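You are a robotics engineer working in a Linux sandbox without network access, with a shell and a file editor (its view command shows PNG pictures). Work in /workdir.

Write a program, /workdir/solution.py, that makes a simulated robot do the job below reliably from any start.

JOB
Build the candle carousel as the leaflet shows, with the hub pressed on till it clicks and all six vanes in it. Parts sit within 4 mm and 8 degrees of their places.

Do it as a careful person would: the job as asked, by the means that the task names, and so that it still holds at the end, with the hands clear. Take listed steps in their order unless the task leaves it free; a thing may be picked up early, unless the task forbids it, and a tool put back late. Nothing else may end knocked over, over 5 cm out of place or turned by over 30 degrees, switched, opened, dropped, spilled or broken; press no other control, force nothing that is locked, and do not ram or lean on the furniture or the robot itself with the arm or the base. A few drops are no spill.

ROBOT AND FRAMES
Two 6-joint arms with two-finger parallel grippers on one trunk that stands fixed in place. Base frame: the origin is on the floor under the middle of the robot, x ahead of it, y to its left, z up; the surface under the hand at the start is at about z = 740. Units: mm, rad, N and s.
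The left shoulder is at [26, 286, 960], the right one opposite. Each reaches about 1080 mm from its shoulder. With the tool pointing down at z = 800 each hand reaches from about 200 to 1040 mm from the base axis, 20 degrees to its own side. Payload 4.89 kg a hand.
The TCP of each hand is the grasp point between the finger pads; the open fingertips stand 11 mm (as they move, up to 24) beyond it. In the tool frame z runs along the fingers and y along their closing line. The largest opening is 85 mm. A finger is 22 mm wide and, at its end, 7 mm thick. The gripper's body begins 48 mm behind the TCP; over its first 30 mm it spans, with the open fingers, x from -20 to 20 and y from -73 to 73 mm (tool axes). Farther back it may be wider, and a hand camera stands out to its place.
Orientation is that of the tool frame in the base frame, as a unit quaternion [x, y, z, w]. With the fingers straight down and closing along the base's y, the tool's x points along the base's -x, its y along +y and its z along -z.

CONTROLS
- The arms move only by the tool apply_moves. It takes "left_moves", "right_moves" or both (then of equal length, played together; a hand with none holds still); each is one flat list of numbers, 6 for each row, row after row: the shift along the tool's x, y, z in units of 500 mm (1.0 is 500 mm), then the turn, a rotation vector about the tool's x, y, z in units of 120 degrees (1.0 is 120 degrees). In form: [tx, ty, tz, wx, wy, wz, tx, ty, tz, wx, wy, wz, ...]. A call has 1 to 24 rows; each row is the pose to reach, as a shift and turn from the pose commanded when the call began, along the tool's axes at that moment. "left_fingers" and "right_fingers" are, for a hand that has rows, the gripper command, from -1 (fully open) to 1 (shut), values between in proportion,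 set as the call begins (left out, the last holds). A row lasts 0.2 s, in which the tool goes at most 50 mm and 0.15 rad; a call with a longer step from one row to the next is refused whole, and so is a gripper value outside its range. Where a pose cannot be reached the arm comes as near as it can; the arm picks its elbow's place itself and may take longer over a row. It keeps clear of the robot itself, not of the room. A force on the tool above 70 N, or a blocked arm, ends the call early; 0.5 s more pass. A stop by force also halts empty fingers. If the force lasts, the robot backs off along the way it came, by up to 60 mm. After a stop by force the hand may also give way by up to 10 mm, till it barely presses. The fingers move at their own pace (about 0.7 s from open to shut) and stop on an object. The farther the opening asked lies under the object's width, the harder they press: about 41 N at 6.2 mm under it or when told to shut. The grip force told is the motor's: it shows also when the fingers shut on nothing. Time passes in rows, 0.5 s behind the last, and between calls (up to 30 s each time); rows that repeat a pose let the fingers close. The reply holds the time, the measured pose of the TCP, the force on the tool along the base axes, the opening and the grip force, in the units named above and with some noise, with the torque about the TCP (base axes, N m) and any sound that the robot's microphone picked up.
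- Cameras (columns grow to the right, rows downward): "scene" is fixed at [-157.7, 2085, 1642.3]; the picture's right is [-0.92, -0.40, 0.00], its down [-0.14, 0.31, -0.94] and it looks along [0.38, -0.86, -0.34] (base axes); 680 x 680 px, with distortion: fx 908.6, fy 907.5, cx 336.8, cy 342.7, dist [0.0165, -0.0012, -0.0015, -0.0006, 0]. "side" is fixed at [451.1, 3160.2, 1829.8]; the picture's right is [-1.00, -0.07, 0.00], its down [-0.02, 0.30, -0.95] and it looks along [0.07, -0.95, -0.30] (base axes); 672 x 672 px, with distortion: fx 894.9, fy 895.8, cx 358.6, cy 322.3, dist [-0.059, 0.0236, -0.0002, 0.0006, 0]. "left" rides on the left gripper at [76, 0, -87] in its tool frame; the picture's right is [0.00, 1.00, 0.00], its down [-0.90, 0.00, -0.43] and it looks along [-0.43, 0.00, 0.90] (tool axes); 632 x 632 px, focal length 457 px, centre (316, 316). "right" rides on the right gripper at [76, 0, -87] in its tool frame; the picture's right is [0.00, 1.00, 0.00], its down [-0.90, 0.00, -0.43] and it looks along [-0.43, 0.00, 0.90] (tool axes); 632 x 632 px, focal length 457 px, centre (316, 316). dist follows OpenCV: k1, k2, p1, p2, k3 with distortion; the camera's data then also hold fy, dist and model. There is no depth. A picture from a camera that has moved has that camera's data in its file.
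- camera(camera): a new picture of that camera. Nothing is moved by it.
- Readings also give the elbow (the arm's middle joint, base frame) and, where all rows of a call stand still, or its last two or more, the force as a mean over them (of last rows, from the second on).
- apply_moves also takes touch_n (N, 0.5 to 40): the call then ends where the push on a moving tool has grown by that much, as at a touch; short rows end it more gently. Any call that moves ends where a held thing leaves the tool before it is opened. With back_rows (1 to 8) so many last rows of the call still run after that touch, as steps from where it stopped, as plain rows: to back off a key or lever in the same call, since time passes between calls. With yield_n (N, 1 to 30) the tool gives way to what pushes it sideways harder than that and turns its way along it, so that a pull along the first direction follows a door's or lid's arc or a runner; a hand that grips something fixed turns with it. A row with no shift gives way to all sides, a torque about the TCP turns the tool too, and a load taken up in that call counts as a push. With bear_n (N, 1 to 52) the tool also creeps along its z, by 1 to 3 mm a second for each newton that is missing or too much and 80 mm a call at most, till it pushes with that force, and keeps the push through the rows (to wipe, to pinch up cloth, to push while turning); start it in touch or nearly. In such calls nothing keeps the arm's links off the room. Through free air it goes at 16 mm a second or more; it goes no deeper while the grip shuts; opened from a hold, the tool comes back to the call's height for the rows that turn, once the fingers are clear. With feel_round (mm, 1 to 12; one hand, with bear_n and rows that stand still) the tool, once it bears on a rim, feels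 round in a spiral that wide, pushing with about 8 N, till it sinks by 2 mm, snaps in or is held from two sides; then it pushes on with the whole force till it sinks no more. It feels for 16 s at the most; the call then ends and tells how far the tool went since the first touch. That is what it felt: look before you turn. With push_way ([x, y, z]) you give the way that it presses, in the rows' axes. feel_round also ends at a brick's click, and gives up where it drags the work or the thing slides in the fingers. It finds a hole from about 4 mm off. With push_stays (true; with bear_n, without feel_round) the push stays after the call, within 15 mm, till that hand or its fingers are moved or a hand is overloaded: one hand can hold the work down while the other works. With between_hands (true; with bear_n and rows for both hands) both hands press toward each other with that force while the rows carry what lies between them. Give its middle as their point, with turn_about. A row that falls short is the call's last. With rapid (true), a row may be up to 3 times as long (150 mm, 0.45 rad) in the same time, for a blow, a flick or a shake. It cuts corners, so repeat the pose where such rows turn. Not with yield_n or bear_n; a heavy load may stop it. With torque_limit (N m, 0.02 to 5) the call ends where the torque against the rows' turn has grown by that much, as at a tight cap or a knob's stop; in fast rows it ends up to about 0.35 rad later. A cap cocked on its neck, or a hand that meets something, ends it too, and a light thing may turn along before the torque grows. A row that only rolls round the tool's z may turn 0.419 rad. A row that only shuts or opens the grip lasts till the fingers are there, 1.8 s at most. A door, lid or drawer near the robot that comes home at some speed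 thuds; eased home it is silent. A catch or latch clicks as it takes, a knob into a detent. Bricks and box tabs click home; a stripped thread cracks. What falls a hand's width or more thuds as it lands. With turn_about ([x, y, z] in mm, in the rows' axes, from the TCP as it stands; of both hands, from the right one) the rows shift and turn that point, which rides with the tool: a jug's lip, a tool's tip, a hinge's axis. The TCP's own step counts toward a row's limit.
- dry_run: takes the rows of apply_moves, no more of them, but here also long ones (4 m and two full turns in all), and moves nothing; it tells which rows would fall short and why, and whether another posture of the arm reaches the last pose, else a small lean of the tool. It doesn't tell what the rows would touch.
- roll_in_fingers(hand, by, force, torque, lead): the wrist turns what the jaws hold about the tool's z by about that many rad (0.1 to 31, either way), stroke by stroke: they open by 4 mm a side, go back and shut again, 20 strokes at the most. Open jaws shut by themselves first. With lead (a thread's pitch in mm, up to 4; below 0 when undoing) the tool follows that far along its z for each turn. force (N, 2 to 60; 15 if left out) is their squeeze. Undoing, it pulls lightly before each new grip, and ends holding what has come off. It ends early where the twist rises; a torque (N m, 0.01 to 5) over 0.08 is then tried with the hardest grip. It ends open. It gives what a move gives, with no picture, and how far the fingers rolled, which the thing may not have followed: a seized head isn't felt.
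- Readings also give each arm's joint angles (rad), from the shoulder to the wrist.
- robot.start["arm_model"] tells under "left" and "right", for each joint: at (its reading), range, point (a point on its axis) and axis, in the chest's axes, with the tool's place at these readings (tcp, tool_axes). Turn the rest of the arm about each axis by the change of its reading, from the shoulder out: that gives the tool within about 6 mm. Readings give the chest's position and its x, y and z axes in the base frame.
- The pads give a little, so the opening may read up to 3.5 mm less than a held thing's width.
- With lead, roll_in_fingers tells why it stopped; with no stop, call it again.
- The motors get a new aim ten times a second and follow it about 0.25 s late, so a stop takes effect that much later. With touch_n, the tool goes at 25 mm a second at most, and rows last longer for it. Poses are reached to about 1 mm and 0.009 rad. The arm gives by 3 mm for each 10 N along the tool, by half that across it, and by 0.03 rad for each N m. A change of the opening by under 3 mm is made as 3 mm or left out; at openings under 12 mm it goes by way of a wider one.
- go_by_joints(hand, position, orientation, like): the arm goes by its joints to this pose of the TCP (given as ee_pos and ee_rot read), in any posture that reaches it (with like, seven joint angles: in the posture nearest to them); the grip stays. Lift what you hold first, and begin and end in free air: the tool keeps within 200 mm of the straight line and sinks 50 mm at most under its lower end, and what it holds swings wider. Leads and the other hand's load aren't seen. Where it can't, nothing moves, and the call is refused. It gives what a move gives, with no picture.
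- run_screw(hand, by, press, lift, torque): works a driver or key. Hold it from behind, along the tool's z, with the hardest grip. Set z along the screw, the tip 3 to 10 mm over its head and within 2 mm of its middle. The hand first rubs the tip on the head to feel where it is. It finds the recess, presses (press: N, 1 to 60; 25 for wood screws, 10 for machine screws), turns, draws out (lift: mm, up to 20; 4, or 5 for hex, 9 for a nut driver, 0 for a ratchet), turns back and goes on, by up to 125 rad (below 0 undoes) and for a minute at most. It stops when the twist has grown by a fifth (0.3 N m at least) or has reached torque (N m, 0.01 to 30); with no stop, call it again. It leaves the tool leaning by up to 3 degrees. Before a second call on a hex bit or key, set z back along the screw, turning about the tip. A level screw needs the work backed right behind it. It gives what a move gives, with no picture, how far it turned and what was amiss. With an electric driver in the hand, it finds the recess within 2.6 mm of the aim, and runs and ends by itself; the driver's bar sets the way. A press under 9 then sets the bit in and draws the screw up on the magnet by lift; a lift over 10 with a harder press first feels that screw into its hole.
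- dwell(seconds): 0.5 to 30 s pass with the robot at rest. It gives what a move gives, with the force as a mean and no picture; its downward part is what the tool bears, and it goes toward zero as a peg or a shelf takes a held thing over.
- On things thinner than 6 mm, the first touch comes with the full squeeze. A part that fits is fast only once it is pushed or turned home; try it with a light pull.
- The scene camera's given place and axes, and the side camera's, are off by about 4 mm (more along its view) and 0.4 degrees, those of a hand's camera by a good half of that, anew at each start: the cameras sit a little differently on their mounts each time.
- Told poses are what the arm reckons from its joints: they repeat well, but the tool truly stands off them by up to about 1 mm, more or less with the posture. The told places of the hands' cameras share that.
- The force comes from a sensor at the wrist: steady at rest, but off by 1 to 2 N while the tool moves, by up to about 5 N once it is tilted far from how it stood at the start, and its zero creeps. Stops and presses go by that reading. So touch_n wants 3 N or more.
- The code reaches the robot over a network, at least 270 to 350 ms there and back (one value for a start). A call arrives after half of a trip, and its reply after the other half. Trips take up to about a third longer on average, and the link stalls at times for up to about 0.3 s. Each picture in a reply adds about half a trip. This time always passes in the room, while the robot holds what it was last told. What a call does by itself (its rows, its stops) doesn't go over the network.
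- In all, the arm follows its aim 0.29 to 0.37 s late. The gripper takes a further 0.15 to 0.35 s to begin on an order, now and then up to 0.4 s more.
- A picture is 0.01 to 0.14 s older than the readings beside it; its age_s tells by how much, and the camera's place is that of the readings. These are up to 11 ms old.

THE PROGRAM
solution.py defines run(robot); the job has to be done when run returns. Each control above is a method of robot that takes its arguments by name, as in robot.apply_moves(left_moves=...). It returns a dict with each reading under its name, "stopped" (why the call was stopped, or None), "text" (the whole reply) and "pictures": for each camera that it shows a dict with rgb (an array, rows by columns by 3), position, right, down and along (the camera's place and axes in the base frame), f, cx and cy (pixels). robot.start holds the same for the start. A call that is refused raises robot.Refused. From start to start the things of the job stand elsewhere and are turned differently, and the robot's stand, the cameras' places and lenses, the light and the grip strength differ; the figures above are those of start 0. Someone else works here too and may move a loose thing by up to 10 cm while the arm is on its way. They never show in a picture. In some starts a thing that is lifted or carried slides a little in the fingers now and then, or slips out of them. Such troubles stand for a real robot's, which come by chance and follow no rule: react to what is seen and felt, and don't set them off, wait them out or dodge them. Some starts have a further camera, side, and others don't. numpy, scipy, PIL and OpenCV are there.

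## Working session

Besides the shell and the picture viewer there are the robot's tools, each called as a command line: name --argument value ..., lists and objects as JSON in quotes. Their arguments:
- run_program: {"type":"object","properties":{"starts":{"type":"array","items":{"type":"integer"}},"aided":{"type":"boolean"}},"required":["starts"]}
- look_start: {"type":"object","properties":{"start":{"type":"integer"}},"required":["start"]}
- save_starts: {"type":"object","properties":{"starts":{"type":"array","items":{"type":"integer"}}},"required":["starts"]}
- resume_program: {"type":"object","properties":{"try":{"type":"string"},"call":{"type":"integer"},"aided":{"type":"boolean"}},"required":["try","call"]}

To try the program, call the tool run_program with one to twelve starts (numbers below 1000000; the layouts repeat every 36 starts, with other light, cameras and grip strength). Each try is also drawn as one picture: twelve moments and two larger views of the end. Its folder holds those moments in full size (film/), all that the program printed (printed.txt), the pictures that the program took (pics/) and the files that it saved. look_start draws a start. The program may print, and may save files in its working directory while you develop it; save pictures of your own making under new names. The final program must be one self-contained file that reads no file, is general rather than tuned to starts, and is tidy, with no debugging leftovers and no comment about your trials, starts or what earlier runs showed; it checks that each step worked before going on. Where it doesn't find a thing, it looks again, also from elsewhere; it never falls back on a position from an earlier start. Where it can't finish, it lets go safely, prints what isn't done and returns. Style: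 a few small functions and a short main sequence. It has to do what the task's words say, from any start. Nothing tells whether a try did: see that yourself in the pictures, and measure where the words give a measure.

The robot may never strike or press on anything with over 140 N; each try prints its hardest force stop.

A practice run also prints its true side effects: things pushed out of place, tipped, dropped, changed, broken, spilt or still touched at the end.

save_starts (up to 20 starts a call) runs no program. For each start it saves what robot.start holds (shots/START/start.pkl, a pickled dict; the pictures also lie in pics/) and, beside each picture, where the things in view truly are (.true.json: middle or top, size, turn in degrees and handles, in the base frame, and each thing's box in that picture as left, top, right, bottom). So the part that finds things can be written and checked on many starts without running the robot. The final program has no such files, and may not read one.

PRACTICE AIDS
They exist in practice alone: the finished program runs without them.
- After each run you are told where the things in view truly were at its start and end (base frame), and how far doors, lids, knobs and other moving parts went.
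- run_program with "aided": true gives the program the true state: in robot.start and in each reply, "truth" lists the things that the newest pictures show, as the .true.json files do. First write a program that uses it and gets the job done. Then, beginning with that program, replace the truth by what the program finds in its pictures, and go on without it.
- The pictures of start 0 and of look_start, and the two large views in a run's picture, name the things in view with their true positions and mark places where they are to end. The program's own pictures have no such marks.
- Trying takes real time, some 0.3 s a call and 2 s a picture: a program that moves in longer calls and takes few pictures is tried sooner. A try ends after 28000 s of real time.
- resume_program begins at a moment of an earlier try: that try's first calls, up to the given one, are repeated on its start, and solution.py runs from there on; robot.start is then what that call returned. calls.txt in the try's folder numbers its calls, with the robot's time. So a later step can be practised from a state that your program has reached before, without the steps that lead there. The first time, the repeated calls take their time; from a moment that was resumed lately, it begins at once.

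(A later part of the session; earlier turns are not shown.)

```bash
cd /workdir && cat src/e_robot.py src/f_plan.py
```

```text
# ---------------------------------------------------------------- the arms

DOWN = turn("y", 180)
PAN_AXIS = np.array([60.0, -420, 960])
LOWEST, HIGHEST = np.array([[-100, -60, 14, -75, -65, -170, 35], [100, 105, 158, 75, 65, 170, 235]])


class Trouble(Exception):
    """A step went otherwise than planned."""


class Hand:
    """An arm with its gripper and camera. The left arm is the right one mirrored.

    A posture holds, in degrees: pan, shoulder, elbow, the tool's lean in and out of the arm's plane, and its roll.
    """

    def __init__(self, side):
        self.side, self.mirror = side, np.diag([1.0, -1 if side == "left" else 1, 1, 1])
        self.mount_error, self.load, self.load_gap, self.unrest = np.eye(4), None, 0, 0

    def read(self, reply):
        self.at = pose(reply[self.side + "_ee_pos"], Rotation.from_quat(reply[self.side + "_ee_rot"]).as_matrix())
        self.gap = reply[self.side + "_finger_gap"]

    @property
    def body(self):
        return [Thing("hand", self.at, shape) for shape in (gripper(round(self.gap)), HOUSING)]

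    def downward(self, x, outward, z, yaw=0):
        """The pose with the fingers down, that far out on the hand's own side."""
        return self.mirror @ shift(x, -outward, z) @ turn("z", yaw) @ DOWN @ self.mirror

    def posture(self, at):
        at = self.mirror @ at @ self.mirror
        x, y, z = at[:3, 3] - 242 * at[:3, 2] - PAN_AXIS
        radius = np.sqrt(max(x * x + y * y - 134 ** 2, 1))
        pan = np.degrees(np.arctan2(y, x) - np.arctan2(134, radius))
        axes = (turn("z", -pan) @ at)[:3, :3]
        lean = np.arctan2(-axes[0, 2], -axes[2, 2])
        out, up = radius - 100 * np.cos(lean), z + 100 * np.sin(lean)
        elbow = np.arccos(min(max((out ** 2 + up ** 2 - 425 ** 2 - 392 ** 2) / (2 * 425 * 392), -1), 1))
        shoulder = np.arctan2(out, up) - np.arctan2(392 * np.sin(elbow), 425 + 392 * np.cos(elbow))
        forward = np.array([np.cos(lean), 0, -np.sin(lean)]) @ axes
        aside, roll = np.arctan2(axes[1, 2], norm(axes[::2, 2])), np.arctan2(forward[1], -forward[0])
        return np.append(pan, np.degrees([shoulder, elbow, lean, aside, roll]))

    def chain(self, posture):
        """The poses of the elbow, the three wrist joints and the tool."""
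        pan, shoulder, elbow, lean, aside, roll = posture
        links = [pose(PAN_AXIS) @ turn("z", pan) @ turn("y", shoulder) @ shift(z=425), turn("y", elbow) @ shift(z=392),
                 shift(y=134), turn("y", lean - shoulder - elbow) @ shift(100),
                 turn("x", aside) @ DOWN @ turn("z", roll) @ shift(z=242)]
        return self.mirror @ np.array(list(itertools.accumulate(links, np.matmul))) @ self.mirror

    def climb(self, at, height, aside=0):
        """Two lists of tool poses that lead up to the height: straight while the arm reaches, then aside and drawn in."""
        rises = np.linspace(max(height - at[2, 3], 0), 0, 16)
        top = next((shift(z=z) @ at for z in rises if slack(self.posture(shift(z=z) @ at)) > 0), at)
        if top[2, 3] > height - 1:
            return line(at, top), [top]
        steps = [self.posture(top), [aside, 0, 0, 0, 0, 0], [0, (top[2, 3] - height) / 13, 0, 0, 0, 0]]
        return line(at, top), [top] + self.sweep(np.cumsum(steps, axis=0))

    def sweep(self, postures):
        """Tool poses a row apart while the joints go through the postures; it pauses at each of them."""
        poses = []
        for start, end in zip(postures, postures[1:]):
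            rough = [self.chain(posture)[-1] for posture in np.linspace(start, end, 6)]
            count = int(5 * max(map(rows_between, rough, rough[1:])) + 0.99)
            poses += [self.chain(posture)[-1] for posture in np.linspace(start, end, count + 1)[1:]]
            poses += poses[-1:] * (count > 0)
        return poses or [self.chain(postures[-1])[-1]]


def slack(posture):
    """How many degrees the posture stays within the limits of the joints."""
    angles = np.append(posture, posture[1] + posture[2] - posture[3])
    return min((angles - LOWEST).min(), (HIGHEST - angles).min())


def rows_between(start, end, step=45):
    move = untwist(inv(start) @ end)
    return max(norm(move[:3]) / step, norm(move[3:]) / 0.135)


def line(start, end, step=45):
    """Tool poses a row apart on the straight way to the end."""
    count, move = int(rows_between(start, end, step)) + 1, untwist(inv(start) @ end)
    return [start @ twist(move * (i + 1) / count) for i in range(count)]


class Bench:
    """The robot, and what it knows of the things on the table."""

    def __init__(self, robot):
        self.robot, self.hands, self.things, self.clicked = robot, [Hand(side) for side in SIDES], [], False
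        self.read(robot.start)

    def read(self, reply):
        self.reply = reply
        self.clicked |= bool(re.search("heard:.*(snap|click)", reply.get("text", "")))
        for hand in self.hands:
            hand.read(reply)

    def other(self, hand):
        return self.hands[hand is self.hands[0]]

    def around(self, hand, *but):
        """What can be in the way of a hand or of its camera."""
        return [thing for thing in self.things if thing not in but] + self.other(hand).body

    def play(self, paths, gap=None, **options):
        """Runs the hands along their paths together. Returns why it was stopped, or None."""
        done, count, stopped = 0, max(map(len, paths.values())), None
        while done < count and not stopped:
            moves = np.array([[untwist(inv(hand.at) @ at) for at in (path + path[-1:] * count)[done:count][:24]]
                              for hand, path in paths.items()])
            turns = norm(np.diff(moves[:, :, 3:], axis=1), axis=2).max(0)
            rows = 1 + np.argmax(np.append(turns, 1) > 0.147)
            for hand, move in zip(paths, moves / np.repeat([500, np.radians(120)], 3)):
                options[hand.side + "_moves"] = move[:rows].ravel().tolist()
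                if gap is not None:
                    options[hand.side + "_fingers"] = float(np.clip(1 - 2 * gap / 85, -1, 1))
            self.read(self.robot.apply_moves(**options))
            done, stopped = done + rows, self.reply["stopped"]
            if stopped and "touch_n" not in options:
                self.read(self.robot.dwell(seconds=1))
            self.check_loads()
        return stopped

    def check_loads(self):
        for hand in self.hands:
            if hand.load and hand.gap < 0.4 * hand.load_gap:
                lost, hand.load = hand.load, None
                self.things.remove(lost)
                raise Trouble(f"the {lost.kind} slipped out of the fingers")

    def move(self, hand, goal, gap=None, step=45, **options):
        """Goes straight to the goal."""
        return self.play({hand: line(hand.at, goal, step)}, gap, **options)

    def look(self, hand):
        view = View(self.robot.camera(camera=hand.side)["pictures"][hand.side], hand)
        hand.at = view.told @ inv(MOUNT)
        return view


# ---------------------------------------------------------------- planning

Grip = collections.namedtuple("Grip", "tool width cost")
Place = collections.namedtuple("Place", "holder local depth")
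Reach = collections.namedtuple("Reach", "cost hand grip spin place")
Plan = collections.namedtuple("Plan", "pick put meeting")
BERTH, ROOMY, TIGHT, MOST_COST = 20.0, 10.0, 1.5, 40
SPARE_GAP, PICK_RISE, BACK_OFF, HUB_STEP = 14, 60, 55, 30


def grips(at, width, depths, pitches=(0, -15, 15, -22, 22, -30, 30, -45, 45, -60), yaws=(0,), cost=0.0):
    """Grips that close along the y axis of the pose and come from above it, the fingertips a depth beyond it."""
    return [Grip(at @ turn("z", yaw) @ turn("y", pitch) @ DOWN @ shift(z=depth - fingertip(width)), width,
                 cost + abs(pitch) / 10 + (depths[0] - depth) / 2 + 3 * ((pitch > 20) if yaw < 180 else (pitch < -20)))
            for pitch in pitches for yaw in yaws for depth in depths]


def peg_grips(roll):
    """Grips across the peg of a vane that is rolled over by about this angle."""
    cos = np.cos(np.radians(roll))
    at = turn("x", -roll) @ shift(0, np.sign(roll) * (14.5 + 6 * abs(cos)), -12 * cos) @ turn("z", 90)
    return grips(at, 8, [4, 2.5, 1], [0], (0, 180))


def side_grips(*spots):
    """Grips across a round part that lies on its side; each spot is a height along it and its width there."""
    return [grip for rank, (z, width) in enumerate(spots)
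            for grip in grips(shift(z=z), width, [5, 2], [-60, -75, 75, 90, 105, -105, 120], cost=3 * rank - 6)]


def end_grips(length):
    return [grip for x in (0, -6, 6) for grip in grips(shift(x, 0, length / 2) @ turn("x", 90), length, [5], [0], cost=15)]


GRIPS = {
    "base": grips(shift(80, 0, 38), 20, [6], [0, -15, 15], (0, 90, 180, 270)),
    "turntable": grips(shift(z=140), 12, [14]) + grips(shift(z=70), 12, [12], [-45, -60], cost=4),
    "snowman": grips(shift(z=50), 19, [9, 6]),
    "tree": grips(shift(z=33), 24, [7, 4]),
    "candle": grips(shift(z=48), 14, [14]) + grips(shift(z=45), 14, [-1], [-45, 45, -60], cost=8),
    "post": grips(shift(z=121), 18, [13]) + grips(shift(z=72), 16, [12, 0], [-45, -60], cost=4),
    "yoke": grips(shift(32, 0, 6), 24, [4.5, 2, -1], [0, -15, 15, -30, 30], (0, 180)),
    "hub": grips(shift(z=9), 58, [7, 4, 1], [0, -15, 15, -30, 30]),
    "vane": [grip for yaw, cost in ((0, 0), (180, 4))
             for grip in grips(shift(17.5, 0, 6), 12, [4.5, 2, -1], [0, -15, 15, -30, 30, -45, 45], [yaw], cost)],
}
# Grips on a fallen vane that leave its arm free for the other hand.
PASSING_GRIPS = sum(map(peg_grips, [*range(-126, -35, 15), *range(62, 138, 15)]), []) + [
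    grip for roll in (-90, 90)
    for grip in grips(shift(-7, 0, -1) @ turn("x", -roll), 27, [4, 2.5, 1], [0, -10, 10, -25, 25], (0, 180), 2)]
# Grips that only serve to move a fallen part into the open.
LIFTING_GRIPS = {
    "turntable": side_grips((70, 12), (100, 12)),
    "snowman": side_grips((27, 26), (8, 22)) + end_grips(64),
    "tree": side_grips((10, 22), (33, 24)) + end_grips(63),
    "candle": side_grips((35, 14), (8, 14), (55, 14)) + end_grips(69),
    "post": side_grips((72, 16), (20, 18), (122, 18)),
    "vane": [grip for roll in (-90, 90, 180) for grip in grips(
        shift(20, 0, 6) @ turn("x", -roll), 12, [4, 2, 0, -2], [0, -15, 15, -30, 30, -45, 45], (0, 180))],
}
SPINS = {kind: around({"base": 4, "yoke": 4, "vane": 1}.get(kind, 24), 0) for kind in GRIPS}


def seat(place):
    return place.holder.at @ place.local if place.holder else place.local


def free_places(kind, things):
    name, seats, depth = SEATS[kind]
    places = [Place(holder, at, depth) for holder in of_kind(things, name) for at in seats]
    return [place for place in places if not any(thing.done and offset(thing.at, seat(place)) < 10 for thing in things)]


def sits_in(part, place):
    error, period = inv(seat(place)) @ part.at, {"yoke": 90, "vane": 360}.get(part.kind, 1)
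    yaw = (heading(error[:, 0]) + period / 2) % period - period / 2
    return norm(error[:3, 3]) < 3.5 and angle(error[:3, 2], UP) < 6 and abs(yaw) < 7


class Room:
    """What a hand must keep clear of: a floor, and points all over the things."""

    def __init__(self, things, floor=TABLE + 0.7):
        self.points, self.floor = np.vstack([thing.points for thing in things]), floor

    def distance(self, shape, at, cap):
        corners = apply(at, shape.corners)
        near = self.points[self.points[:, 2] > corners[:, 2].min() - cap]
        near = near[((near > corners.min(0) - cap) & (near < corners.max(0) + cap)).all(1)]
        return shape.distance(apply(inv(at), near)).min(initial=cap) if corners[:, 2].min() > self.floor else 0

    def clearance(self, hand, at, gap, cap=ROOMY):
        """How near a hand at the pose, or its wrist, comes to anything, up to the cap."""
        wrist = hand.chain(hand.posture(at))[1:4, :3, 3]
        high = self.points[self.points[:, 2] > wrist[:, 2].min() - 65 - cap]
        return min(self.distance(gripper(round(gap)), at, cap), self.distance(HOUSING, at, cap + 3) - 3,
                   norm(high[:, None] - wrist, axis=2).min(initial=1e3) - 65)


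def route(hand, goal, gap, things):
    """Tool poses to the goal: up as far as it takes to be clear of everything, across, and down."""
    room, routes = Room(things, TABLE + 40), []

    def margin(path):
        loads = [room.distance(crate(hand.load.shape), at @ hand.load.local, BERTH) for at in path if hand.load]
        return min(loads + [room.clearance(hand, at, gap, BERTH) for at in path])

    def climb(at, height):
        return max((hand.climb(at, height, aside) for aside in (0, -5, 5)), key=lambda way: margin(way[1][1:] or [at]))

    for height in min(hand.at[2, 3], goal[2, 3]) + np.array([0, 40, 80, 120, 150, 180, 220, 270, 330]):
        (up, out), (down, back) = climb(hand.at, height), climb(goal, height)
        across = out + hand.sweep([hand.posture(out[-1]), hand.posture(back[-1])]) + back[::-1]
        routes.append((margin(across), up + across + down[-2::-1] + [goal]))
        if routes[-1][0] > BERTH - 1:
            break
    return max(routes, key=lambda each: each[0])[1]


def strain(hand, at, further):
    """What it costs the arm to stand at the pose and to go on to a further one; infinite if it can't.

    After failures chance has a share in it, so that another way gets tried.
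    """
    first, second = hand.posture(at), hand.posture(further)
    if min(slack(first), slack(second)) < 4 or abs(first - second).max() > 60:
        return np.inf
    stretch = max(0, 40 - min(first[2], second[2]))
    return stretch / 5 + abs(first[5]) / 60 + norm(first[3:5]) / 30 + hand.unrest * random.random()


def best_reach(hand, grip, goals, room, rise, limit=MOST_COST):
    """The cheapest way, under the limit, to come down with this grip on one of the goals (pose, spin, place)."""
    best, tools = None, [at @ spin @ grip.tool for at, spin, _ in goals]
    costs = [strain(hand, tool, shift(z=rise) @ tool) for tool in tools]
    for i in np.argsort(costs):
        cost, clearance = costs[i], ROOMY
        for z in np.r_[np.linspace(0, rise, 5), rise + np.arange(30, 160, 30)]:
            if cost < limit:
                clearance = min(clearance, room.clearance(hand, shift(z=z) @ tools[i], grip.width + SPARE_GAP))
                cost = costs[i] + (ROOMY - clearance) ** 2 / 8 if clearance > TIGHT else np.inf
        if cost < limit:
            best, limit = Reach(cost, hand, grip, *goals[i][1:]), cost
    return best


def hover_height(part, place):
    return 105 if part.kind == "hub" else place.depth + 25


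def best_pick(hand, grip, part, room, limit=MOST_COST):
    return best_reach(hand, grip, [(part.at, spin, None) for spin in SPINS[part.kind]], room, PICK_RISE, limit)


def best_put(hand, grip, part, places, room, limit=MOST_COST):
    goals = [(seat(place), spin, place) for place in places for spin in SPINS[part.kind]]
    return best_reach(hand, grip, goals, room, hover_height(part, places[0]), limit)


def plan_direct(part, places, hands, things):
    """The cheapest way for one hand to bring the part to one of the places, or None."""
    best, limit = None, MOST_COST
    room, others = Room(things), Room([thing for thing in things if thing is not part])
    for grip, hand in itertools.product(sorted(GRIPS[part.kind], key=lambda grip: grip.cost), hands):
        pick = grip.cost < limit and best_pick(hand, grip, part, room, limit - grip.cost)
        put = pick and best_put(hand, grip, part, places, others, limit - grip.cost - pick.cost)
        if put:
            best, limit = Plan(pick, put, None), grip.cost + pick.cost + put.cost
    return best


def meeting(pick, put, things):
    """A pose for a part at which it can go from the one grip to the other, or None."""
    giver = Room([Thing("hand", pick.grip.tool @ shift(z=z), shape)
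                  for shape in (gripper(pick.grip.width + SPARE_GAP), gripper(pick.grip.width), HOUSING) for z in (0, -20)], -np.inf)
    if any(giver.distance(shape, put.grip.tool @ shift(z=z), 5) < 2.5
           for shape in (gripper(put.grip.width + SPARE_GAP), gripper(put.grip.width), HOUSING) for z in (0, -20)):
        return None
    left, right = (reach.grip.tool[:3, 2] for reach in sorted((pick, put), key=lambda reach: reach.hand.side))
    across, up = unit(right - left), -unit(right + left)
    facing, (base,) = pose(axes=np.array([np.cross(across, up), across, up])), of_kind(things, "base")
    poses = [shift(x, y, 1040) @ turn("z", yaw) @ facing for x in (560, 660) for y in (-200, 0, 200) for yaw in (-20, 0, 20)]
    costs = [sum(strain(reach.hand, at @ reach.grip.tool, at @ reach.grip.tool @ shift(z=-BACK_OFF)) for reach in (pick, put))
             + 2 * (norm((at - base.at)[:2, 3]) < 200) for at in poses]
    return poses[np.argmin(costs)] if min(costs) < MOST_COST else None


def plan_hand_over(part, places, hands, things):
    """The cheapest way for one hand to pick a vane up and for the other to put it in, or None."""
    room, others, pairs = Room(things), Room([thing for thing in things if thing is not part]), []
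    for giver, taker in (hands, hands[::-1]):
        picks = list(filter(None, (best_pick(giver, grip, part, room) for grip in GRIPS["vane"] + PASSING_GRIPS)))
        puts = picks and filter(None, (best_put(taker, grip, part, places, others) for grip in GRIPS["vane"]))
        pairs += itertools.product(picks, puts)
    for pick, put in sorted(pairs, key=lambda pair: sum(reach.cost + reach.grip.cost for reach in pair))[:150]:
        at = meeting(pick, put, things)
        if at is not None:
            return Plan(pick, put, at)
    return None


def plan_next(parts, hands, things):
    """One of the parts and a plan for it, or None. Fallen parts go first, and far places are filled first."""
    for part in sorted(parts, key=lambda thing: thing.at[2, 2] > 0.8):
        places = free_places(part.kind, things)
        if part.kind != "vane":
            places = sorted(places, key=lambda place: norm((seat(place)[:3, 3] - PAN_AXIS)[:2]))[-1:]
        plan = places and plan_direct(part, places, hands, things)
        if places and not plan and part.kind == "vane":
            plan = plan_hand_over(part, places, hands, things)
        if plan:
            return part, places, plan
    return None


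@contextlib.contextmanager
def turned(hub, degrees):
    before, hub.at = hub.at, hub.at @ turn("z", degrees)
    yield
    hub.at = before


def plan_turn(vanes, hands, things):
    """A vane in the hub, a grip on it and a turn that brings a free socket nearer to where a vane can go in."""
    hub, = of_kind(things, "hub")
    for way, steps in ((way, steps) for steps in range(1, 7) for way in (HUB_STEP, -HUB_STEP)):
        with turned(hub, way * steps):
            if not plan_next(vanes, hands, things):
                continue
        found, room, further = [], Room(things), hub.at @ turn("z", way) @ inv(hub.at)
        with turned(hub, way):
            later = Room(things)
        for vane, hand, grip in itertools.product(riders(hub, things), hands, GRIPS["vane"]):
            tool = vane.at @ grip.tool
            start = strain(hand, tool, further @ tool) < np.inf and best_pick(hand, grip, vane, room)
            end = start and best_pick(hand, grip, Thing("vane", further @ vane.at), later)
            if end:
                found.append((grip.cost + start.cost + end.cost, vane, start, way))
        if found:
            return min(found, key=lambda each: each[0])[1:]
    return None


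def plan_lift(parts, hands, things):
    """One of the parts and the cheapest way to pick it up at all, or None."""
    room = Room(things)
    found = [(part, reach) for part in parts for hand in hands
             for grip in GRIPS[part.kind] + LIFTING_GRIPS.get(part.kind, [])
             if (reach := best_pick(hand, grip, part, room))]
    return min(found, key=lambda each: each[1].cost + each[1].grip.cost, default=None)


def spare_spot(things):
    """A point on the table where there is the most room."""
    spots = np.array(list(itertools.product(range(600, 821, 20), range(-460, 461, 20))))
    space = cKDTree(np.vstack([thing.points for thing in things])[:, :2]).query(spots)[0]
    return np.append(spots[np.argmax(np.minimum(space, 120) - norm(spots - (680, 0), axis=1) / 20)], TABLE)


def plan_put(hand, places, things):
    """The cheapest way to bring the held part to one of the places, or None."""
    return best_put(hand, Grip(inv(hand.load.local), hand.gap, 0), hand.load, places, Room(things))


def plan_set_down(hand, spot, hands, things):
    """A way to put the held part on the spot, if possible so that it can go into its place from there; or None."""
    kind, fallback = hand.load.kind, None
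    for at, yaws in stances(kind):
        places = [Place(None, pose(spot) @ yaw @ at, 15) for yaw in around(12 if len(yaws) > 1 else 1, 0)]
        reaches = filter(None, (plan_put(hand, [place], things) for place in places))
        for reach in sorted(reaches, key=lambda reach: reach.cost)[:8]:
            part, fallback = Thing(kind, seat(reach.place)), fallback or reach
            if plan_next([part], hands, things + [part]):
                return reach
    return fallback
```

```bash
cd /workdir && cat src/g_work.py
```

```text
# ---------------------------------------------------------------- looking around

SURVEY = [(500, 150, 0), (500, 450, 0), (780, 450, 0), (780, 150, 0), (720, 220, 90), (720, 480, 90)]
SURVEY_HEIGHT, PARKED, FARTHEST_BASE = 1085, (420, 560, 1100), 880
# How far a fit may move a thing, in mm and degrees.
RESTING, SEATED = (3, 3, 0.7, 1, 1, 4), (0.7, 0.7, 1.5, 1.5, 1.5, 3)
GRIPPED, SLID = (1.5, 1.5, 0.05, 1, 3, 1), (1, 1, 3, 1, 5, 1)
HOLDING = {"base": (2, 2, 0.3, 0.1, 0.1, 1), "turntable": (1.5, 1.5, 0.3, 0.3, 0.3, 6), "hub": (2, 2, 0.3, 1, 1, 6)}


def travel(bench, hand, goal, gap=None):
    stopped = bench.play({hand: route(hand, goal, gap or hand.gap, bench.around(hand, hand.load))}, gap)
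    if not stopped and offset(hand.at, goal) > 4:
        stopped = bench.move(hand, goal)
    if stopped or offset(hand.at, goal) > 4:
        raise Trouble(f"the {hand.side} hand did not arrive ({stopped})")


def park(bench, hand):
    if offset(hand.at, hand.downward(*PARKED)) > 10:
        travel(bench, hand, hand.downward(*PARKED))


def survey(bench, variant):
    """Pictures of the whole table from both hands; each variant takes them from other spots."""
    views, aside = [], (variant > 0) * apply(turn("z", 137 * variant), (45, 0, 0))
    bench.play({hand: sum(hand.climb(hand.at, SURVEY_HEIGHT), []) for hand in bench.hands})
    for x, outward, yaw in SURVEY:
        spot = x + aside[0], outward + aside[1] / 2, SURVEY_HEIGHT, yaw + aside[1] / 2
        bench.play({hand: hand.sweep([hand.posture(hand.at), hand.posture(hand.downward(*spot))])
                    for hand in bench.hands}, 85)
        views += [bench.look(hand) for hand in bench.hands]
    return views


def look_around(bench, variant):
    """Forgets the things that are no longer where they were, and looks for all that are missing."""
    views, things = survey(bench, variant), bench.things
    if not things:
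        take_stock(["leaflet"], views, things, FAR_SIDE)
        take_stock(["base", "rack", "tray", "yoke"], views, things)
        calibrate(bench.hands, of_kind(things, "base", "rack", "tray", "yoke"), views)
    for thing in list(things):
        if thing in things and not is_there(thing, views, things):
            for lost in [thing] + riders(thing, things):
                things.remove(lost)
    take_stock(list(KINDS)[1:], views, things)
    for part in (part for kind in SEATS for part in of_kind(things, kind) if not part.done):
        for place in free_places(part.kind, things):
            if sits_in(part, place) and (place.holder.done or place.holder.kind == "base"):
                part.pass_to(place.holder)
                part.done = True


def check_on(bench, thing, view, spread, frame=None):
    """Fits a thing anew in a close view; a hub in plain view is tried at other turns too, as it spins freely.

    A part that was put in stays where it was if too little of it shows.
    """
    before, others = thing.at, bench.around(view.hand, thing)
    yaws = (0, 20, -20) if thing.kind == "hub" and not view.hand.load and not riders(thing, others) else (0,)
    if refit(thing, [before @ turn("z", yaw) for yaw in yaws], [view], others, spread, frame) < SURE:
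        thing.at = before
        if not (thing.done and is_there(thing, [view], others)):
            raise Trouble(f"the {thing.kind} is not where it was")


def measure_load(bench, view):
    """Finds how the part sits in the fingers. Its distance from the camera is kept, unless it has slid or swung."""
    part, pads = view.hand.load, view.hand.at @ shift(z=14)
    others, before = bench.around(view.hand, part), part.at
    sight = apply(inv(pads), part.centre) - apply(inv(pads), view.camera[:3, 3])
    settle(part, [view], others, GRIPPED, pads @ turn("y", heading(sight[::-2])))
    steady = part.match > 0.42 and offset(part.at @ inv(before) @ pads, pads) < 2.2
    fits = [(part.match + (0.05 if steady else -0.03), part.at)]
    for swing, slide in itertools.product((0, 10, -10, 20, -20, 32, -32, 45, -45, 70, -70), (0, 6)):
        part.at = shift(z=-slide) @ pads @ turn("y", swing) @ inv(pads) @ before
        settle(part, [view], others, SLID, pads, reach=16)
        fits.append((part.match - abs(swing) / 300, part.at))
        if steady or part.match > 0.63:
            break
    match, part.at = max(fits, key=lambda each: each[0])
    if match < 0.25:
        part.at = before
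        raise Trouble(f"the {part.kind} does not show in the fingers")


# ---------------------------------------------------------------- handling

# Where to aim on one try after another, off the place as it was seen.
NUDGES = [(0, 0), (-0.8, 0), (0.8, 0), (0, 0), (0, 0.8), (0, -0.8), (-1.6, 0), (1.6, 0), (0, 0)]


def in_slot(part):
    return isinstance(part.holder, Thing) and part.holder.kind in ("rack", "tray")


def move_in(bench, part, reach, approach):
    """Looks at the part from where the hand hovers and moves the open fingers around it, along the approach.

    A part that stands in a slot is taken square to the slot, or its peg would jam there.
    """
    hand = reach.hand
    check_on(bench, part, bench.look(hand), RESTING)
    if in_slot(part):
        peg = (TABLE + 15 - part.at[2, 3]) * UP
        part.at = pose(apply(part.at, peg)) @ turn("z", heading(part.at[:, 0])) @ pose(-peg)
    tool = part.at @ reach.spin @ reach.grip.tool
    start = pose(0.8 * approach) @ tool
    bench.play({hand: line(hand.at, start) + line(start, tool)}, touch_n=5)
    if offset(hand.at, tool) > 3:
        bench.move(hand, start)
        raise Trouble(f"the fingers met something on their way to the {part.kind}")


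def grasp(bench, part, reach, approach):
    hand, grip = reach.hand, reach.grip
    move_in(bench, part, reach, approach)
    bench.move(hand, hand.at, gap=0)
    if not -4.5 < hand.gap - grip.width < 3:
        bench.move(hand, hand.at, gap=grip.width + SPARE_GAP)
        bench.move(hand, pose(approach) @ hand.at)
        raise Trouble(f"the fingers did not shut on the {part.kind}")
    part.holder, part.local = hand, inv(reach.spin @ grip.tool)
    hand.load, hand.load_gap = part, hand.gap


def let_go(bench, hand):
    hand.load.pass_to(None)
    hand.load = None
    bench.move(hand, hand.at, gap=hand.gap + SPARE_GAP)
    bench.move(hand, shift(z=PICK_RISE) @ hand.at)


def hover_over(bench, part, reach):
    park(bench, bench.other(reach.hand))
    travel(bench, reach.hand, shift(z=PICK_RISE) @ part.at @ reach.spin @ reach.grip.tool, reach.grip.width + SPARE_GAP)


def pick_up(bench, part, reach):
    """Grips the part and lifts it. If its rack or tray comes along, both are put down again."""
    hand, holder = reach.hand, in_slot(part) and part.holder
    hover_over(bench, part, reach)
    grasp(bench, part, reach, PICK_RISE * UP)
    start = hand.at
    bench.move(hand, shift(z=PICK_RISE) @ start, step=20)
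    view = bench.look(hand)
    if holder and not is_there(holder, [view], bench.things):
        bench.move(hand, start, touch_n=6)
        let_go(bench, hand)
        raise Trouble(f"the {part.kind} sticks in its slot")
    measure_load(bench, view)


def turn_hub(bench, vane, reach, degrees):
    """Turns the hub with the fingers loosely astride one of its vanes."""
    hand, hub = reach.hand, vane.holder
    hover_over(bench, vane, reach)
    move_in(bench, vane, reach, PICK_RISE * UP)
    bench.move(hand, hand.at, gap=reach.grip.width + 3)
    astride = inv(hub.at) @ hand.at
    bench.play({hand: [hub.at @ turn("z", yaw) @ astride for yaw in np.linspace(0, degrees, 12)]}, touch_n=6)
    hub.holder.at = hub.holder.at @ turn("z", heading((inv(hub.at) @ hand.at @ inv(astride))[:, 0]))
    bench.move(hand, hand.at, gap=reach.grip.width + SPARE_GAP)
    bench.move(hand, shift(z=PICK_RISE) @ hand.at)
    view = bench.look(hand)
    follow_spin(hub.holder, [view], bench.things, 25)
    check_on(bench, hub, view, HOLDING["hub"], hub.at)
    check_on(bench, vane, view, RESTING)


def hand_over(bench, part, plan):
    giver, taker, grip = plan.pick.hand, plan.put.hand, plan.put.grip
    travel(bench, giver, plan.meeting @ inv(part.local))
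    measure_load(bench, bench.look(giver))
    back = -BACK_OFF * (part.at @ grip.tool)[:3, 2]
    travel(bench, taker, pose(back) @ part.at @ grip.tool, grip.width + SPARE_GAP)
    giver.load_gap = 0
    grasp(bench, part, plan.put, back)
    giver.load = None
    bench.move(giver, giver.at, gap=plan.pick.grip.width + SPARE_GAP)
    bench.move(giver, giver.at @ shift(z=-2 * BACK_OFF))
    park(bench, giver)
    measure_load(bench, bench.look(taker))


def carry(bench, reach):
    """Brings the held part over its place."""
    travel(bench, reach.hand, shift(z=hover_height(reach.hand.load, reach.place)) @ seating(reach))


def seating(reach):
    """The pose of the tool in which the part that it holds is in its place."""
    return seat(reach.place) @ reach.spin @ inv(reach.hand.load.local)


def set_down(bench, hand):
    """Puts the held part on a free spot of the table."""
    park(bench, bench.other(hand))
    with contextlib.suppress(Trouble):
        measure_load(bench, bench.look(hand))
    others = bench.around(hand, hand.load)
    spot = spare_spot(others)
    if reach := plan_set_down(hand, spot, bench.hands, others):
        carry(bench, reach)
    else:
        x, y, _ = spot - hand.load.centre
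        travel(bench, hand, shift(x, y, 950 - hand.at[2, 3]) @ hand.at)
    bench.move(hand, shift(z=TABLE - min(piece.points[:, 2].min() for piece in hand.body)) @ hand.at, touch_n=4)
    let_go(bench, hand)


def aim(bench, reach):
    """Looks at the held part and at its place. Returns the pose of the tool that seats it."""
    view, holder = bench.look(reach.hand), reach.place.holder
    measure_load(bench, view)
    check_on(bench, holder, view, HOLDING[holder.kind], holder.at)
    return seating(reach)


def lower_in(bench, reach, nudge):
    """Lowers the held part into its place, aiming anew on the way. Tells whether it got to the bottom."""
    hand, kind, tool, depth = reach.hand, reach.hand.load.kind, seating(reach), reach.place.depth
    for height in {"yoke": (48, 34, 18), "hub": (24, 19)}.get(kind, (depth + 8, depth + 3)):
        planned, tool = tool, pose(unit(tool[:3, :2].T * [1, 1, 0]).T @ nudge) @ aim(bench, reach)
        if rows_between(planned, tool, 15) > 0.6:
            return False
        if bench.move(hand, shift(z=height) @ tool, step=45 if height > depth else 2.5, touch_n=5):
            return False
    tool = pose(unit(tool[:3, :2].T * [1, 1, 0]).T @ nudge) @ aim(bench, reach)
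    bench.move(hand, shift(z=-3) @ tool, step=2.5, touch_n=5)
    return (hand.at - tool)[2, 3] < min(depth / 2, 5)


def put_in(bench, hand, places):
    part = hand.load
    for nudge in NUDGES:
        reach = plan_put(hand, places, bench.around(hand, part))
        if not reach:
            break
        carry(bench, reach)
        if lower_in(bench, reach, nudge):
            holder, at = reach.place.holder, reach.place.local @ reach.spin
            let_go(bench, hand)
            view, part.holder, part.local = bench.look(hand), holder, at
            check_on(bench, holder, view, HOLDING[holder.kind], holder.at)
            check_on(bench, part, view, SEATED, part.at)
            part.done = sits_in(part, reach.place)
            if part.done:
                return
            break
        rise = seat(reach.place)[2, 3] + hover_height(part, reach.place) - part.at[2, 3]
        bench.move(hand, shift(z=max(rise, 0)) @ hand.at, step=10)
        measure_load(bench, bench.look(hand))
    raise Trouble(f"the {part.kind} did not go into its place")


def install(bench, kinds):
    """Puts one more part of these kinds in its place, or turns the hub toward where a vane can go in."""
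    loose = [thing for thing in of_kind(bench.things, *kinds) if not thing.done]
    if found := plan_next(loose, bench.hands, bench.things):
        part, places, plan = found
        pick_up(bench, part, plan.pick)
        if plan.meeting is not None:
            hand_over(bench, part, plan)
        put_in(bench, plan.put.hand, places)
        for hand in bench.hands:
            hand.unrest = 0
    elif "vane" in kinds and (found := plan_turn(loose, bench.hands, bench.things)):
        turn_hub(bench, *found)
    elif found := plan_lift(loose, bench.hands, bench.things):
        pick_up(bench, *found)
        raise Trouble(f"the {found[0].kind} has to be moved into the open first")
    else:
        raise Trouble(f"no way was found to fetch a {kinds[-1]}")


def reach_for(bench, kind):
    """Brings a hand over the one thing of this kind. Returns the thing and the way to grip it."""
    found = plan_lift(of_kind(bench.things, kind), bench.hands, bench.things)
    if not found:
        raise Trouble(f"no way was found to reach the {kind}")
    hover_over(bench, *found)
    return found


def draw_base_nearer(bench):
    """Slides the base a little toward the arms if its far side is out of their reach."""
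    for base in of_kind(bench.things, "base"):
        toward = min(((apply(hand.mirror, PAN_AXIS) - base.centre) * [1, 1, 0] for hand in bench.hands), key=norm)
        if norm(toward) > FARTHEST_BASE and not riders(base, bench.things):
            room = Room([thing for thing in bench.things if thing is not base], -np.inf)
            ways = [pose(apply(turn("z", yaw), 42 * unit(toward))) for yaw in (0, 15, -15, 30, -30, 45, -45)]
            way = max(ways, key=lambda way: room.distance(base.shape, way @ base.at, ROOMY))
            reach = reach_for(bench, "base")[1]
            grasp(bench, base, reach, PICK_RISE * UP)
            bench.move(reach.hand, way @ reach.hand.at, step=4, touch_n=20)
            let_go(bench, reach.hand)
            bench.things.remove(base)
            look_around(bench, 1)


def press_hub_home(bench):
    """Presses on the middle of the hub with the shut fingertips, and listens for the click."""
    hub, reach = reach_for(bench, "hub")
    hand = reach.hand
    check_on(bench, hub, bench.look(hand), RESTING)
    corners = apply(hand.at, gripper(0).corners)
    tip = corners[corners[:, 2] < corners[:, 2].min() + 1.5].mean(0)
    touch = pose(apply(hub.at, 18 * UP) - tip) @ hand.at
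    bench.move(hand, shift(z=12) @ touch, gap=0)
    bench.move(hand, shift(z=-3) @ touch, step=2.5, touch_n=5)
    bench.play({hand: [hand.at] * 10}, bear_n=52, push_way=(-hand.at[2, :3]).tolist())
    bench.move(hand, shift(z=15) @ hand.at)
    bench.move(hand, shift(z=PICK_RISE) @ touch, gap=60)
    hub.at = hub.holder.at @ SEATS["hub"][1][0] @ turn("z", heading(hub.local[:, 0]))
    check_on(bench, hub, bench.look(hand), RESTING)
    if not bench.clicked:
        raise Trouble("the hub did not click")


# ---------------------------------------------------------------- the job

STEPS = [("turntable",), ("snowman", "tree"), ("candle",), ("post",), ("yoke",), ("hub",), ("vane",)]
MOST_TRIES = 6


def missing(bench, kinds=SEATS):
    """The parts of these kinds that are not in their places."""
    return [kind for kind in kinds
            for _ in range(KINDS[kind].count - sum(thing.done for thing in of_kind(bench.things, kind)))]


def free_hands(bench):
    for hand in bench.hands:
        if hand.load:
            set_down(bench, hand)


def build(bench):
    draw_base_nearer(bench)
    for kinds in STEPS:
        if "vane" in kinds and not bench.clicked:
            press_hub_home(bench)
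        while missing(bench, kinds):
            install(bench, kinds)


def run(robot):
    bench, tries = Bench(robot), collections.Counter()
    while tries[len(missing(bench))] < MOST_TRIES:
        try:
            tries[len(missing(bench))] += 1
            free_hands(bench)
            look_around(bench, sum(tries.values()) - 1)
            if not missing(bench):
                break
            build(bench)
        except (Trouble, robot.Refused) as trouble:
            print("Trying again:", trouble)
            for hand in bench.hands:
                hand.unrest += 4
    with contextlib.suppress(Trouble, robot.Refused):
        free_hands(bench)
    for hand in bench.hands:
        with contextlib.suppress(Trouble, robot.Refused):
            park(bench, hand)
    print("Not in place: " + ", ".join(missing(bench)) if missing(bench) else "The carousel is built.")
```

```bash
cd /workdir && cat lg.py wrap.py dev_solution.py ed.py build.sh; cat runs/019_start55/printed.txt; echo ----; cat runs/019_start59/printed.txt; echo ---; cat runs/019_start57/printed.txt; cat v/sim_a.txt | cut -c1-220 | head -70
```

```text
import sys,re
"""lg.py RUN [before] [after] [pattern]: log lines around troubles"""
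L=[re.sub(r"'(left|right)_fingers'","f",l.rstrip()).replace("'touch_n'","t").replace('    ',' ').replace('stopped in row','row').replace(' (right hand)','').replace(' (left hand)','') for l in map(lambda l:re.sub(r"head pan, tilt: \[.*?\]( \| )?","",l),open(f'/workdir/runs/{sys.argv[1]}/log.txt'))]
b,a=(int(x) for x in (sys.argv[2:4] or (6,1)));pat=sys.argv[4] if len(sys.argv)>4 else 'TROUBLE|Error'
hit=[i for i,l in enumerate(L) if re.search(pat,l)];last=-1
for i in sorted({j for i in hit for j in range(max(i-b,0),min(i+a+1,len(L)))}):
    if i!=last+1: print('..')
    print(L[i][:230]);last=i
"""Development wrapper: logs, overlays, checkpoints."""
import os,sys,pickle,time,glob,json,traceback
G={}
exec(open('/workdir/dev.py').read(),G)
np=G['np'];show=G['show'];inv=G['inv'];untwist=G['untwist']
S=dict(calls=0,clock=0,n=0,bench=None,drawn=[])
OPT=json.load(open('/workdir/opt.json')) if os.path.exists('/workdir/opt.json') else {}
F=open('log.txt','w') if os.path.basename(os.getcwd())!='workdir' else sys.stdout
def log(*a): print(f"[{S['calls']} {S['clock']:.0f}s]",*a,file=F,flush=True)
def fmt(v,n=1): return '('+' '.join(f'{x:.{n}f}' for x in v)+')'
class Proxy:
    def __init__(s,r): s.r=r;s.start=r.start;s.Refused=r.Refused
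    def __getattr__(s,name):
        f=getattr(s.r,name)
        def call(**k):
            r=f(**k);S['calls']+=1;S['clock']=r.get('clock',S['clock'])
            if name!='camera':
                sides=[x for x in ('left','right') if x+'_moves' in k]
                o={a:(round(b,2) if isinstance(b,float) else b) for a,b in k.items() if not a.endswith('moves') and a!='push_way'}
                extra=[l for l in r['text'].split('\n') if not l.startswith(('left_','right_','clock','chest','time','stops so far','head pan')) and 'joints allow' not in l]
                log('  ',name if name!='apply_moves' else 'mv',''.join(x[0] for x in sides),len(k[sides[0]+'_moves'])//6 if sides else '',o or '',*[fmt(r[x+'_ee_pos'])+' F'+fmt(r[x+'_force'])+f" gap {r[x+'_finger_gap']}" for x in sides[:1]],'STOP' if r['stopped'] else '',' | '.join(extra).replace('the force on the tool changed by as much as was asked; the commanded pose now lies on the row\'s line, as far along as the tool got','touch')[:400])
            return r
        return call
def hook(name,before=None,after=None):
    f=G[name]
    def g(*a,**k):
        x=before(*a,**k) if before else None
        r=f(*a,**k)
        if after: after(r,x,*a,**k)
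        return r
    G[name]=g
def settled(r,old,thing,views,others,spread,frame=None,reach=12):
    if len(views)>2 or S.get('quiet'): return
    fr=G['pose'](thing.centre) if frame is None else frame
    d=untwist(inv(fr)@thing.at@inv(old)@fr)*[1,1,1,57.3,57.3,57.3]
    S['n']+=1
    log(f"  fit#{S['n']}",thing.kind,f'{thing.match:.2f}','' if r else 'LOW','d',fmt(d),'at',fmt(show(thing.at)))
    if OPT.get('draw',1):
        try: G['cv2'].imwrite(f"fit{S['n']:03d}.jpg",G['draw'](views[0],[thing],1.0,others=others+[thing],box=(0,0,632,632))[:,:,::-1])
        except Exception as e: log('draw',e)
_co=G['check_on']
def check_on(b,t,view,spread,frame=None):
    old=t.at.copy();S['quiet']=1
    try: _co(b,t,view,spread,frame)
    finally: S['quiet']=0;settled(t.match>G['SURE'],old,t,[view],b.around(view.hand,t),spread,frame)
G['check_on']=check_on
_ml=G['measure_load']
def measure_load(b,view):
    p=view.hand.load;old=p.at.copy();S['quiet']=1;t0=time.process_time()
    try: _ml(b,view)
    finally:
        S['quiet']=0;o=b.around(view.hand,p);keep=p.at.copy()
        p.match=G['fit'](p,[view],o,(.01,.01,.01,.01,.01,.01),reach=3)*G['colour_share'](p,[view],o)**.5;p.at=keep
        settled(p.match>.3,old,p,[view],o,None,view.hand.at@G['shift'](z=14))
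G['measure_load']=measure_load
def dump(b):
    T=b.things;ix=lambda h:None if h is None else T.index(h) if h in T else h.side if hasattr(h,'side') else None
    return dict(things=[(t.kind,t.local if ix(t.holder) is not None else t.at,ix(t.holder),t.done) for t in T],mounts=[h.mount_error for h in b.hands],clicked=b.clicked)
def restore(b,d):
    b.things[:]=[G['Thing'](k,l) for k,l,h,done in d['things']]
    for t,(k,l,h,done) in zip(b.things,d['things']): t.holder=None if h is None else b.things[h];t.done=done
    for h,m in zip(b.hands,d['mounts']): h.mount_error=m
    b.clicked=d.get('clicked',any(t.kind=='hub' and t.done for t in b.things))
def checkpoint(b,kinds,*a):
    S['bench']=b;log('== install',kinds);pickle.dump(dump(b),open(f"state{S['calls']+S.get('base',0)}.pkl",'wb'))
    if kinds[0]==OPT.get('stop'): raise SystemExit
hook('install',checkpoint)
def planned(r,t0,part,*a):
    gn=lambda g:f"w{g.width} {fmt(show(g.tool),0)}"
    log('plan',part.kind,fmt(show(part.at)),f'{time.process_time()-t0:.1f}s',*([f"{x.hand.side} {gn(x.grip)} cost {x.cost:.1f};" for x in r[:2]] if r else ['NONE']))
hook('plan_direct',lambda *a:time.process_time(),planned);hook('plan_hand_over',lambda *a:time.process_time(),planned)
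def bearings(r,x,b,*a): log('found',len(b.things),'done',sum(t.done for t in b.things),[(t.kind,fmt(show(t.at),0),round(t.match,2)) for t in b.things if x and not any(t is u for u in x)],[k for k in G['KINDS'] if len(G['of_kind'](b.things,k))<G['KINDS'][k].count],*[fmt(untwist(h.mount_error)*[1,1,1,1e3,1e3,1e3]) for h in b.hands])
hook('look_around',lambda b,*a:list(b.things),bearings)
def surveyed(views,x,b,v):
    pickle.dump((dump(b),[(u.hand.side,dict(rgb=u.rgb,position=u.told[:3,3],right=u.told[:3,0],down=u.told[:3,1],along=u.told[:3,2],f=u.focal,cx=u.middle[0]+.5,cy=u.middle[1]+.5),u.gap) for u in views]),open(f"survey{S['calls']+S.get('base',0)}.pkl",'wb'))
hook('survey',None,surveyed)
hook('turn_hub',lambda b,v,r,d:log('== turn',d,r.hand.side))
_play=G['Bench'].play
def play(b,paths,*a,**k):
    r=_play(b,paths,*a,**k)
    if len(paths)==1 and not r:
        (h,p),=paths.items();log('     err',fmt((h.at-p[-1])[:3,3],2),fmt(untwist(h.at@inv(p[-1]))[3:]*57.3,2))
    return r
G['Bench'].play=play
_T=G['Trouble'].__init__
def trouble(s,*a):
    Exception.__init__(s,*a);log('TROUBLE',*a);S['troubles']=S.get('troubles',0)+1
    if S['troubles']>OPT.get('troubles',99): print('TROUBLE',*a);raise SystemExit
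G['Trouble'].__init__=trouble
def run(robot):
    t0=time.time()
    if OPT.get('resume'):
        robot.start=robot.dwell(seconds=0.5)
        S['base']=int(OPT['resume'].split('state')[1][:-4])+1
        la=G['look_around'];G['look_around']=lambda b,v:la(b,v) if v else restore(b,pickle.load(open(OPT['resume'],'rb')))
    try: G['run'](Proxy(robot))
    except SystemExit: pass
    except G['Trouble'] as e: print('TROUBLE',e)
    except Exception: log(traceback.format_exc());print(traceback.format_exc()[-600:])
    b=S['bench']
    if b: print('done',sum(t.done for t in b.things),'real',round(time.time()-t0))
import sys; sys.path.insert(0,'/workdir')
from wrap import run
def sub(f,a,b):
    f=f if '.' in f else __import__('glob').glob(f'/workdir/src/{f}_*.py')[0]
    s=open(f).read();assert s.count(a)==1,(f,a,s.count(a));open(f,'w').write(s.replace(a,b))
def between(f,a,b,new):
    f=f if '.' in f else __import__('glob').glob(f'/workdir/src/{f}_*.py')[0]
    s=open(f).read();i=s.index(a);j=s.index(b,i) if b else len(s);open(f,'w').write(s[:i]+new+s[j:])
#!/bin/sh
cd /workdir && cat src/[a-z]_*.py | python3 -c "import sys; print(sys.stdin.read().rstrip())" > ${1:-solution.py}
Trying again: the vane does not show in the fingers
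Trying again: the vane slipped out of the fingers
Trying again: the vane sticks in its slot
Trying again: the vane did not go into its place
Trying again: row 4 steps farther than a row can; nothing moved
Trying again: row 6 steps farther than a row can; nothing moved
Trying again: row 6 steps farther than a row can; nothing moved
Trying again: row 6 steps farther than a row can; nothing moved
Trying again: row 6 steps farther than a row can; nothing moved
Trying again: row 6 steps farther than a row can; nothing moved
Not in place: vane, vane
done 18 real 3530
----
Trying again: the vane did not go into its place
Trying again: row 8 steps farther than a row can; nothing moved
Trying again: row 8 steps farther than a row can; nothing moved
Trying again: row 8 steps farther than a row can; nothing moved
Trying again: row 8 steps farther than a row can; nothing moved
Trying again: row 8 steps farther than a row can; nothing moved
Trying again: row 8 steps farther than a row can; nothing moved
Not in place: vane, vane
done 18 real 3080
---
Trying again: the vane did not go into its place
The carousel is built.
done 20 real 3736
vane 2 OK start49/state339.pkl stance 4 [567. 212. 752. 124.   0. -18.] base [630. -48.] r 244 gap 15 TIGHT(- 3 10) TIGHT(vane 2 10)
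vane 18 OK start45/state422.pkl stance 0 [546. 243. 746. -81.  -5. -64.] base [508.  71.] r 142 gap 8 SETDOWN TIGHT(vane 8 -1)
vane 19 FAIL start51/state366.pkl stance 2 [ 642.  196.  753.  -44.    8. -140.] base [700.  25.] r 167 gap 26 no way was found to fe
vane 21 FAIL start47/state332.pkl stance 5 [633. 123. 753. 163.   0. 107.] base [703.  20.] r 172 gap 11 SETDOWN no way was found to fe
vane 22 of 24
0 [752.   7.] 20s cpu 603s H8:6> vaR0:2 H27:2> vaR15:3 H27:2> vaR15:6 vaL0:5 vaL0:5 TURN30l:5 vaL0:6
1 [817. -21.] 19s cpu 600s H27:2> vaR15:3 H27:5> vaR15:3 H8:6> vaR-15:5 H27:2> vaR0:4 vaL0:9 LIMIT-3 LIMIT-3 vaL-15:8
2 [751.  23.] 15s cpu 553s H8:8> vaR0:2 H27:1> vaL15:3 H27:1> vaR15:4 vaL0:4 vaL0:5 vaL0:6
3 [689.  22.] 18s cpu 612s H8:6> vaR0:1 H8:6> vaR0:3 H27:2> vaR15:4 vaL0:4 vaL0:5 vaL0:6
4 [770. 114.] 20s cpu 609s H8:6> vaL0:1 H8:6> vaL0:2 H27:2> vaR15:5 vaL0:4 vaL0:6 vaL0:6
5 [701.  40.] 19s cpu 552s H27:2> vaL15:2 H8:5> vaR0:3 vaR0:3 vaL0:4 vaL0:5 vaL0:7
6 [689. -88.] 24s cpu 606s H27:2> vaR15:2 H27:2> vaR15:3 vaL0:2 vaR0:4 vaR0:5 SETDOWN H8:6> vaR0:7
7 [ 654. -130.] 16s cpu 553s H8:5> vaR0:1 H27:2> vaL15:3 H27:1> vaR15:3 vaR0:4 vaR0:5 vaL0:6
8 [763.  98.] 19s cpu 544s H27:2> vaR15:4 H8:6> vaL0:1 vaL0:4 vaL0:4 vaL0:5 vaL0:6
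9 [509.  71.] 27s cpu 624s H27:1> vaR15:2 H8:6> vaR0:3 H27:1> vaR15:4 vaL0:4 vaR0:5 vaL0:5
10 [854.  56.] 29s cpu 556s H8:6> vaR15:4 vaL0:5 vaL0:7 vaL-15:6 vaL-15:9 vaL-15:12 LIMIT-3 LIMIT-3
11 [704.  21.] 43s cpu 570s H27:2> vaR15:3 H8:6> vaR0:2 H8:6> vaR0:5 vaL0:3 vaL0:5 !!! no way was found to fetch a vane (1 left)
12 [750.  -9.] 34s cpu 577s H8:6> vaR0:2 H27:2> vaL15:3 vaL0:3 vaL0:5 vaL0:5 SETDOWN H27:1> vaR15:6
13 [629. -50.] 27s cpu 595s H8:6> vaR0:1 H27:1> vaR15:3 H27:2> vaR15:3 vaL0:4 vaR0:5 vaL0:6
14 [689.  57.] 22s cpu 592s H27:1> vaR15:3 H27:1> vaR15:3 vaL0:2 vaL0:4 vaL0:5 vaL0:6
15 [701.  24.] 20s cpu 600s H8:6> vaR0:1 H8:9> vaL0:1 H27:1> vaR15:4 vaL0:4 vaL0:5 vaL0:6
16 [618. -18.] 22s cpu 580s H27:2> vaL15:2 H27:2> vaR15:2 vaL0:3 vaL0:4 vaL0:5 vaR0:5
17 [694.  14.] 23s cpu 601s H27:2> vaR15:3 H27:1> vaR15:3 H8:6> vaR0:4 vaL0:5 vaL0:5 vaL0:6
18 [676. -25.] 20s cpu 598s H27:1> vaL15:3 H8:6> vaR0:2 H27:3> vaR15:4 vaL0:4 vaL0:5 vaL0:6
19 [800.  38.] 20s cpu 584s H8:6> vaL0:3 H27:1> vaR15:4 H8:6> vaR15:6 vaL0:6 vaL0:8 LIMIT-4 LIMIT-4 vaL-15:7
20 [808. -22.] 25s cpu 616s H27:1> vaR15:4 H27:2> vaL15:4 H8:6> vaR0:7 vaR0:7 vaL-15:6 TURN30r:5 vaL0:8
21 [ 758. -126.] 18s cpu 563s H8:6> vaR0:1 H8:6> vaR0:3 H27:1> vaR15:4 vaR0:4 vaR0:5 vaR0:4
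22 [744.  18.] 19s cpu 564s H8:6> vaR0:2 H27:1> vaR15:4 H8:6> vaL0:5 vaL0:5 vaL0:5 vaL0:6
23 [801. -61.] 14s cpu 543s H27:2> vaR15:3 H8:6> vaL15:3 vaR0:5 vaR0:6 vaR0:6 vaR-15:7
24 [694.  61.] 17s cpu 594s H8:6> vaL0:1 H27:2> vaR15:3 vaL0:4 vaL0:5 vaL0:5 vaL0:6
25 [633. -84.] 18s cpu 570s H27:1> vaR15:2 H8:6> vaR0:3 H8:6> vaL0:2 vaL0:4 vaR0:4 vaL0:6
26 [771.  12.] 19s cpu 567s H8:6> vaL0:3 H27:1> vaR15:2 vaL0:5 vaL0:6 vaL0:7 TURN30l:6 vaL0:6
27 [655. -16.] 17s cpu 593s H8:6> vaR0:1 H8:6> vaR0:2 H8:7> vaR0:3 H8:6> vaL0:5 vaL0:5 vaL0:6
28 [772.  38.] 19s cpu 611s H8:6> vaL0:2 H27:2> vaR15:4 H8:6> vaL0:6 vaL0:5 vaL0:6 vaL0:6
29 [758. -72.] 19s cpu 540s H27:2> vaR15:3 H8:6> vaR0:1 vaR0:3 vaR0:4 vaR0:5 vaR-15:9
30 [780. -66.] 50s cpu 525s H27:2> vaR15:3 H8:6> vaR0:2 vaR0:3 vaL0:7 vaL-15:8 !!! no way was found to fetch a vane (1 left)
31 [728. -47.] 17s cpu 561s H8:6> vaR0:1 H27:2> vaR15:3 H8:6> vaR0:3 vaR0:4 vaL0:5 vaL0:6
32 [700.  -7.] 24s cpu 599s H8:6> vaL0:1 H27:1> vaR15:3 H27:2> vaR15:4 vaL0:4 vaL0:5 vaR0:6
33 [ 707. -146.] 23s cpu 590s H27:2> vaR15:2 H8:6> vaR0:2 H8:6> vaR0:3 H8:7> vaR0:5 vaR0:5 vaL0:6
34 [773. -61.] 29s cpu 579s H8:6> vaR0:2 H8:6> vaR0:2 vaR0:3 vaR0:5 vaL-15:8 TURN30r:5 vaL0:7
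35 [699.  85.] 21s cpu 627s H8:6> vaR0:2 H27:1> vaR15:3 H27:2> vaR15:6 vaL0:3 vaL0:5 vaL0:6
```

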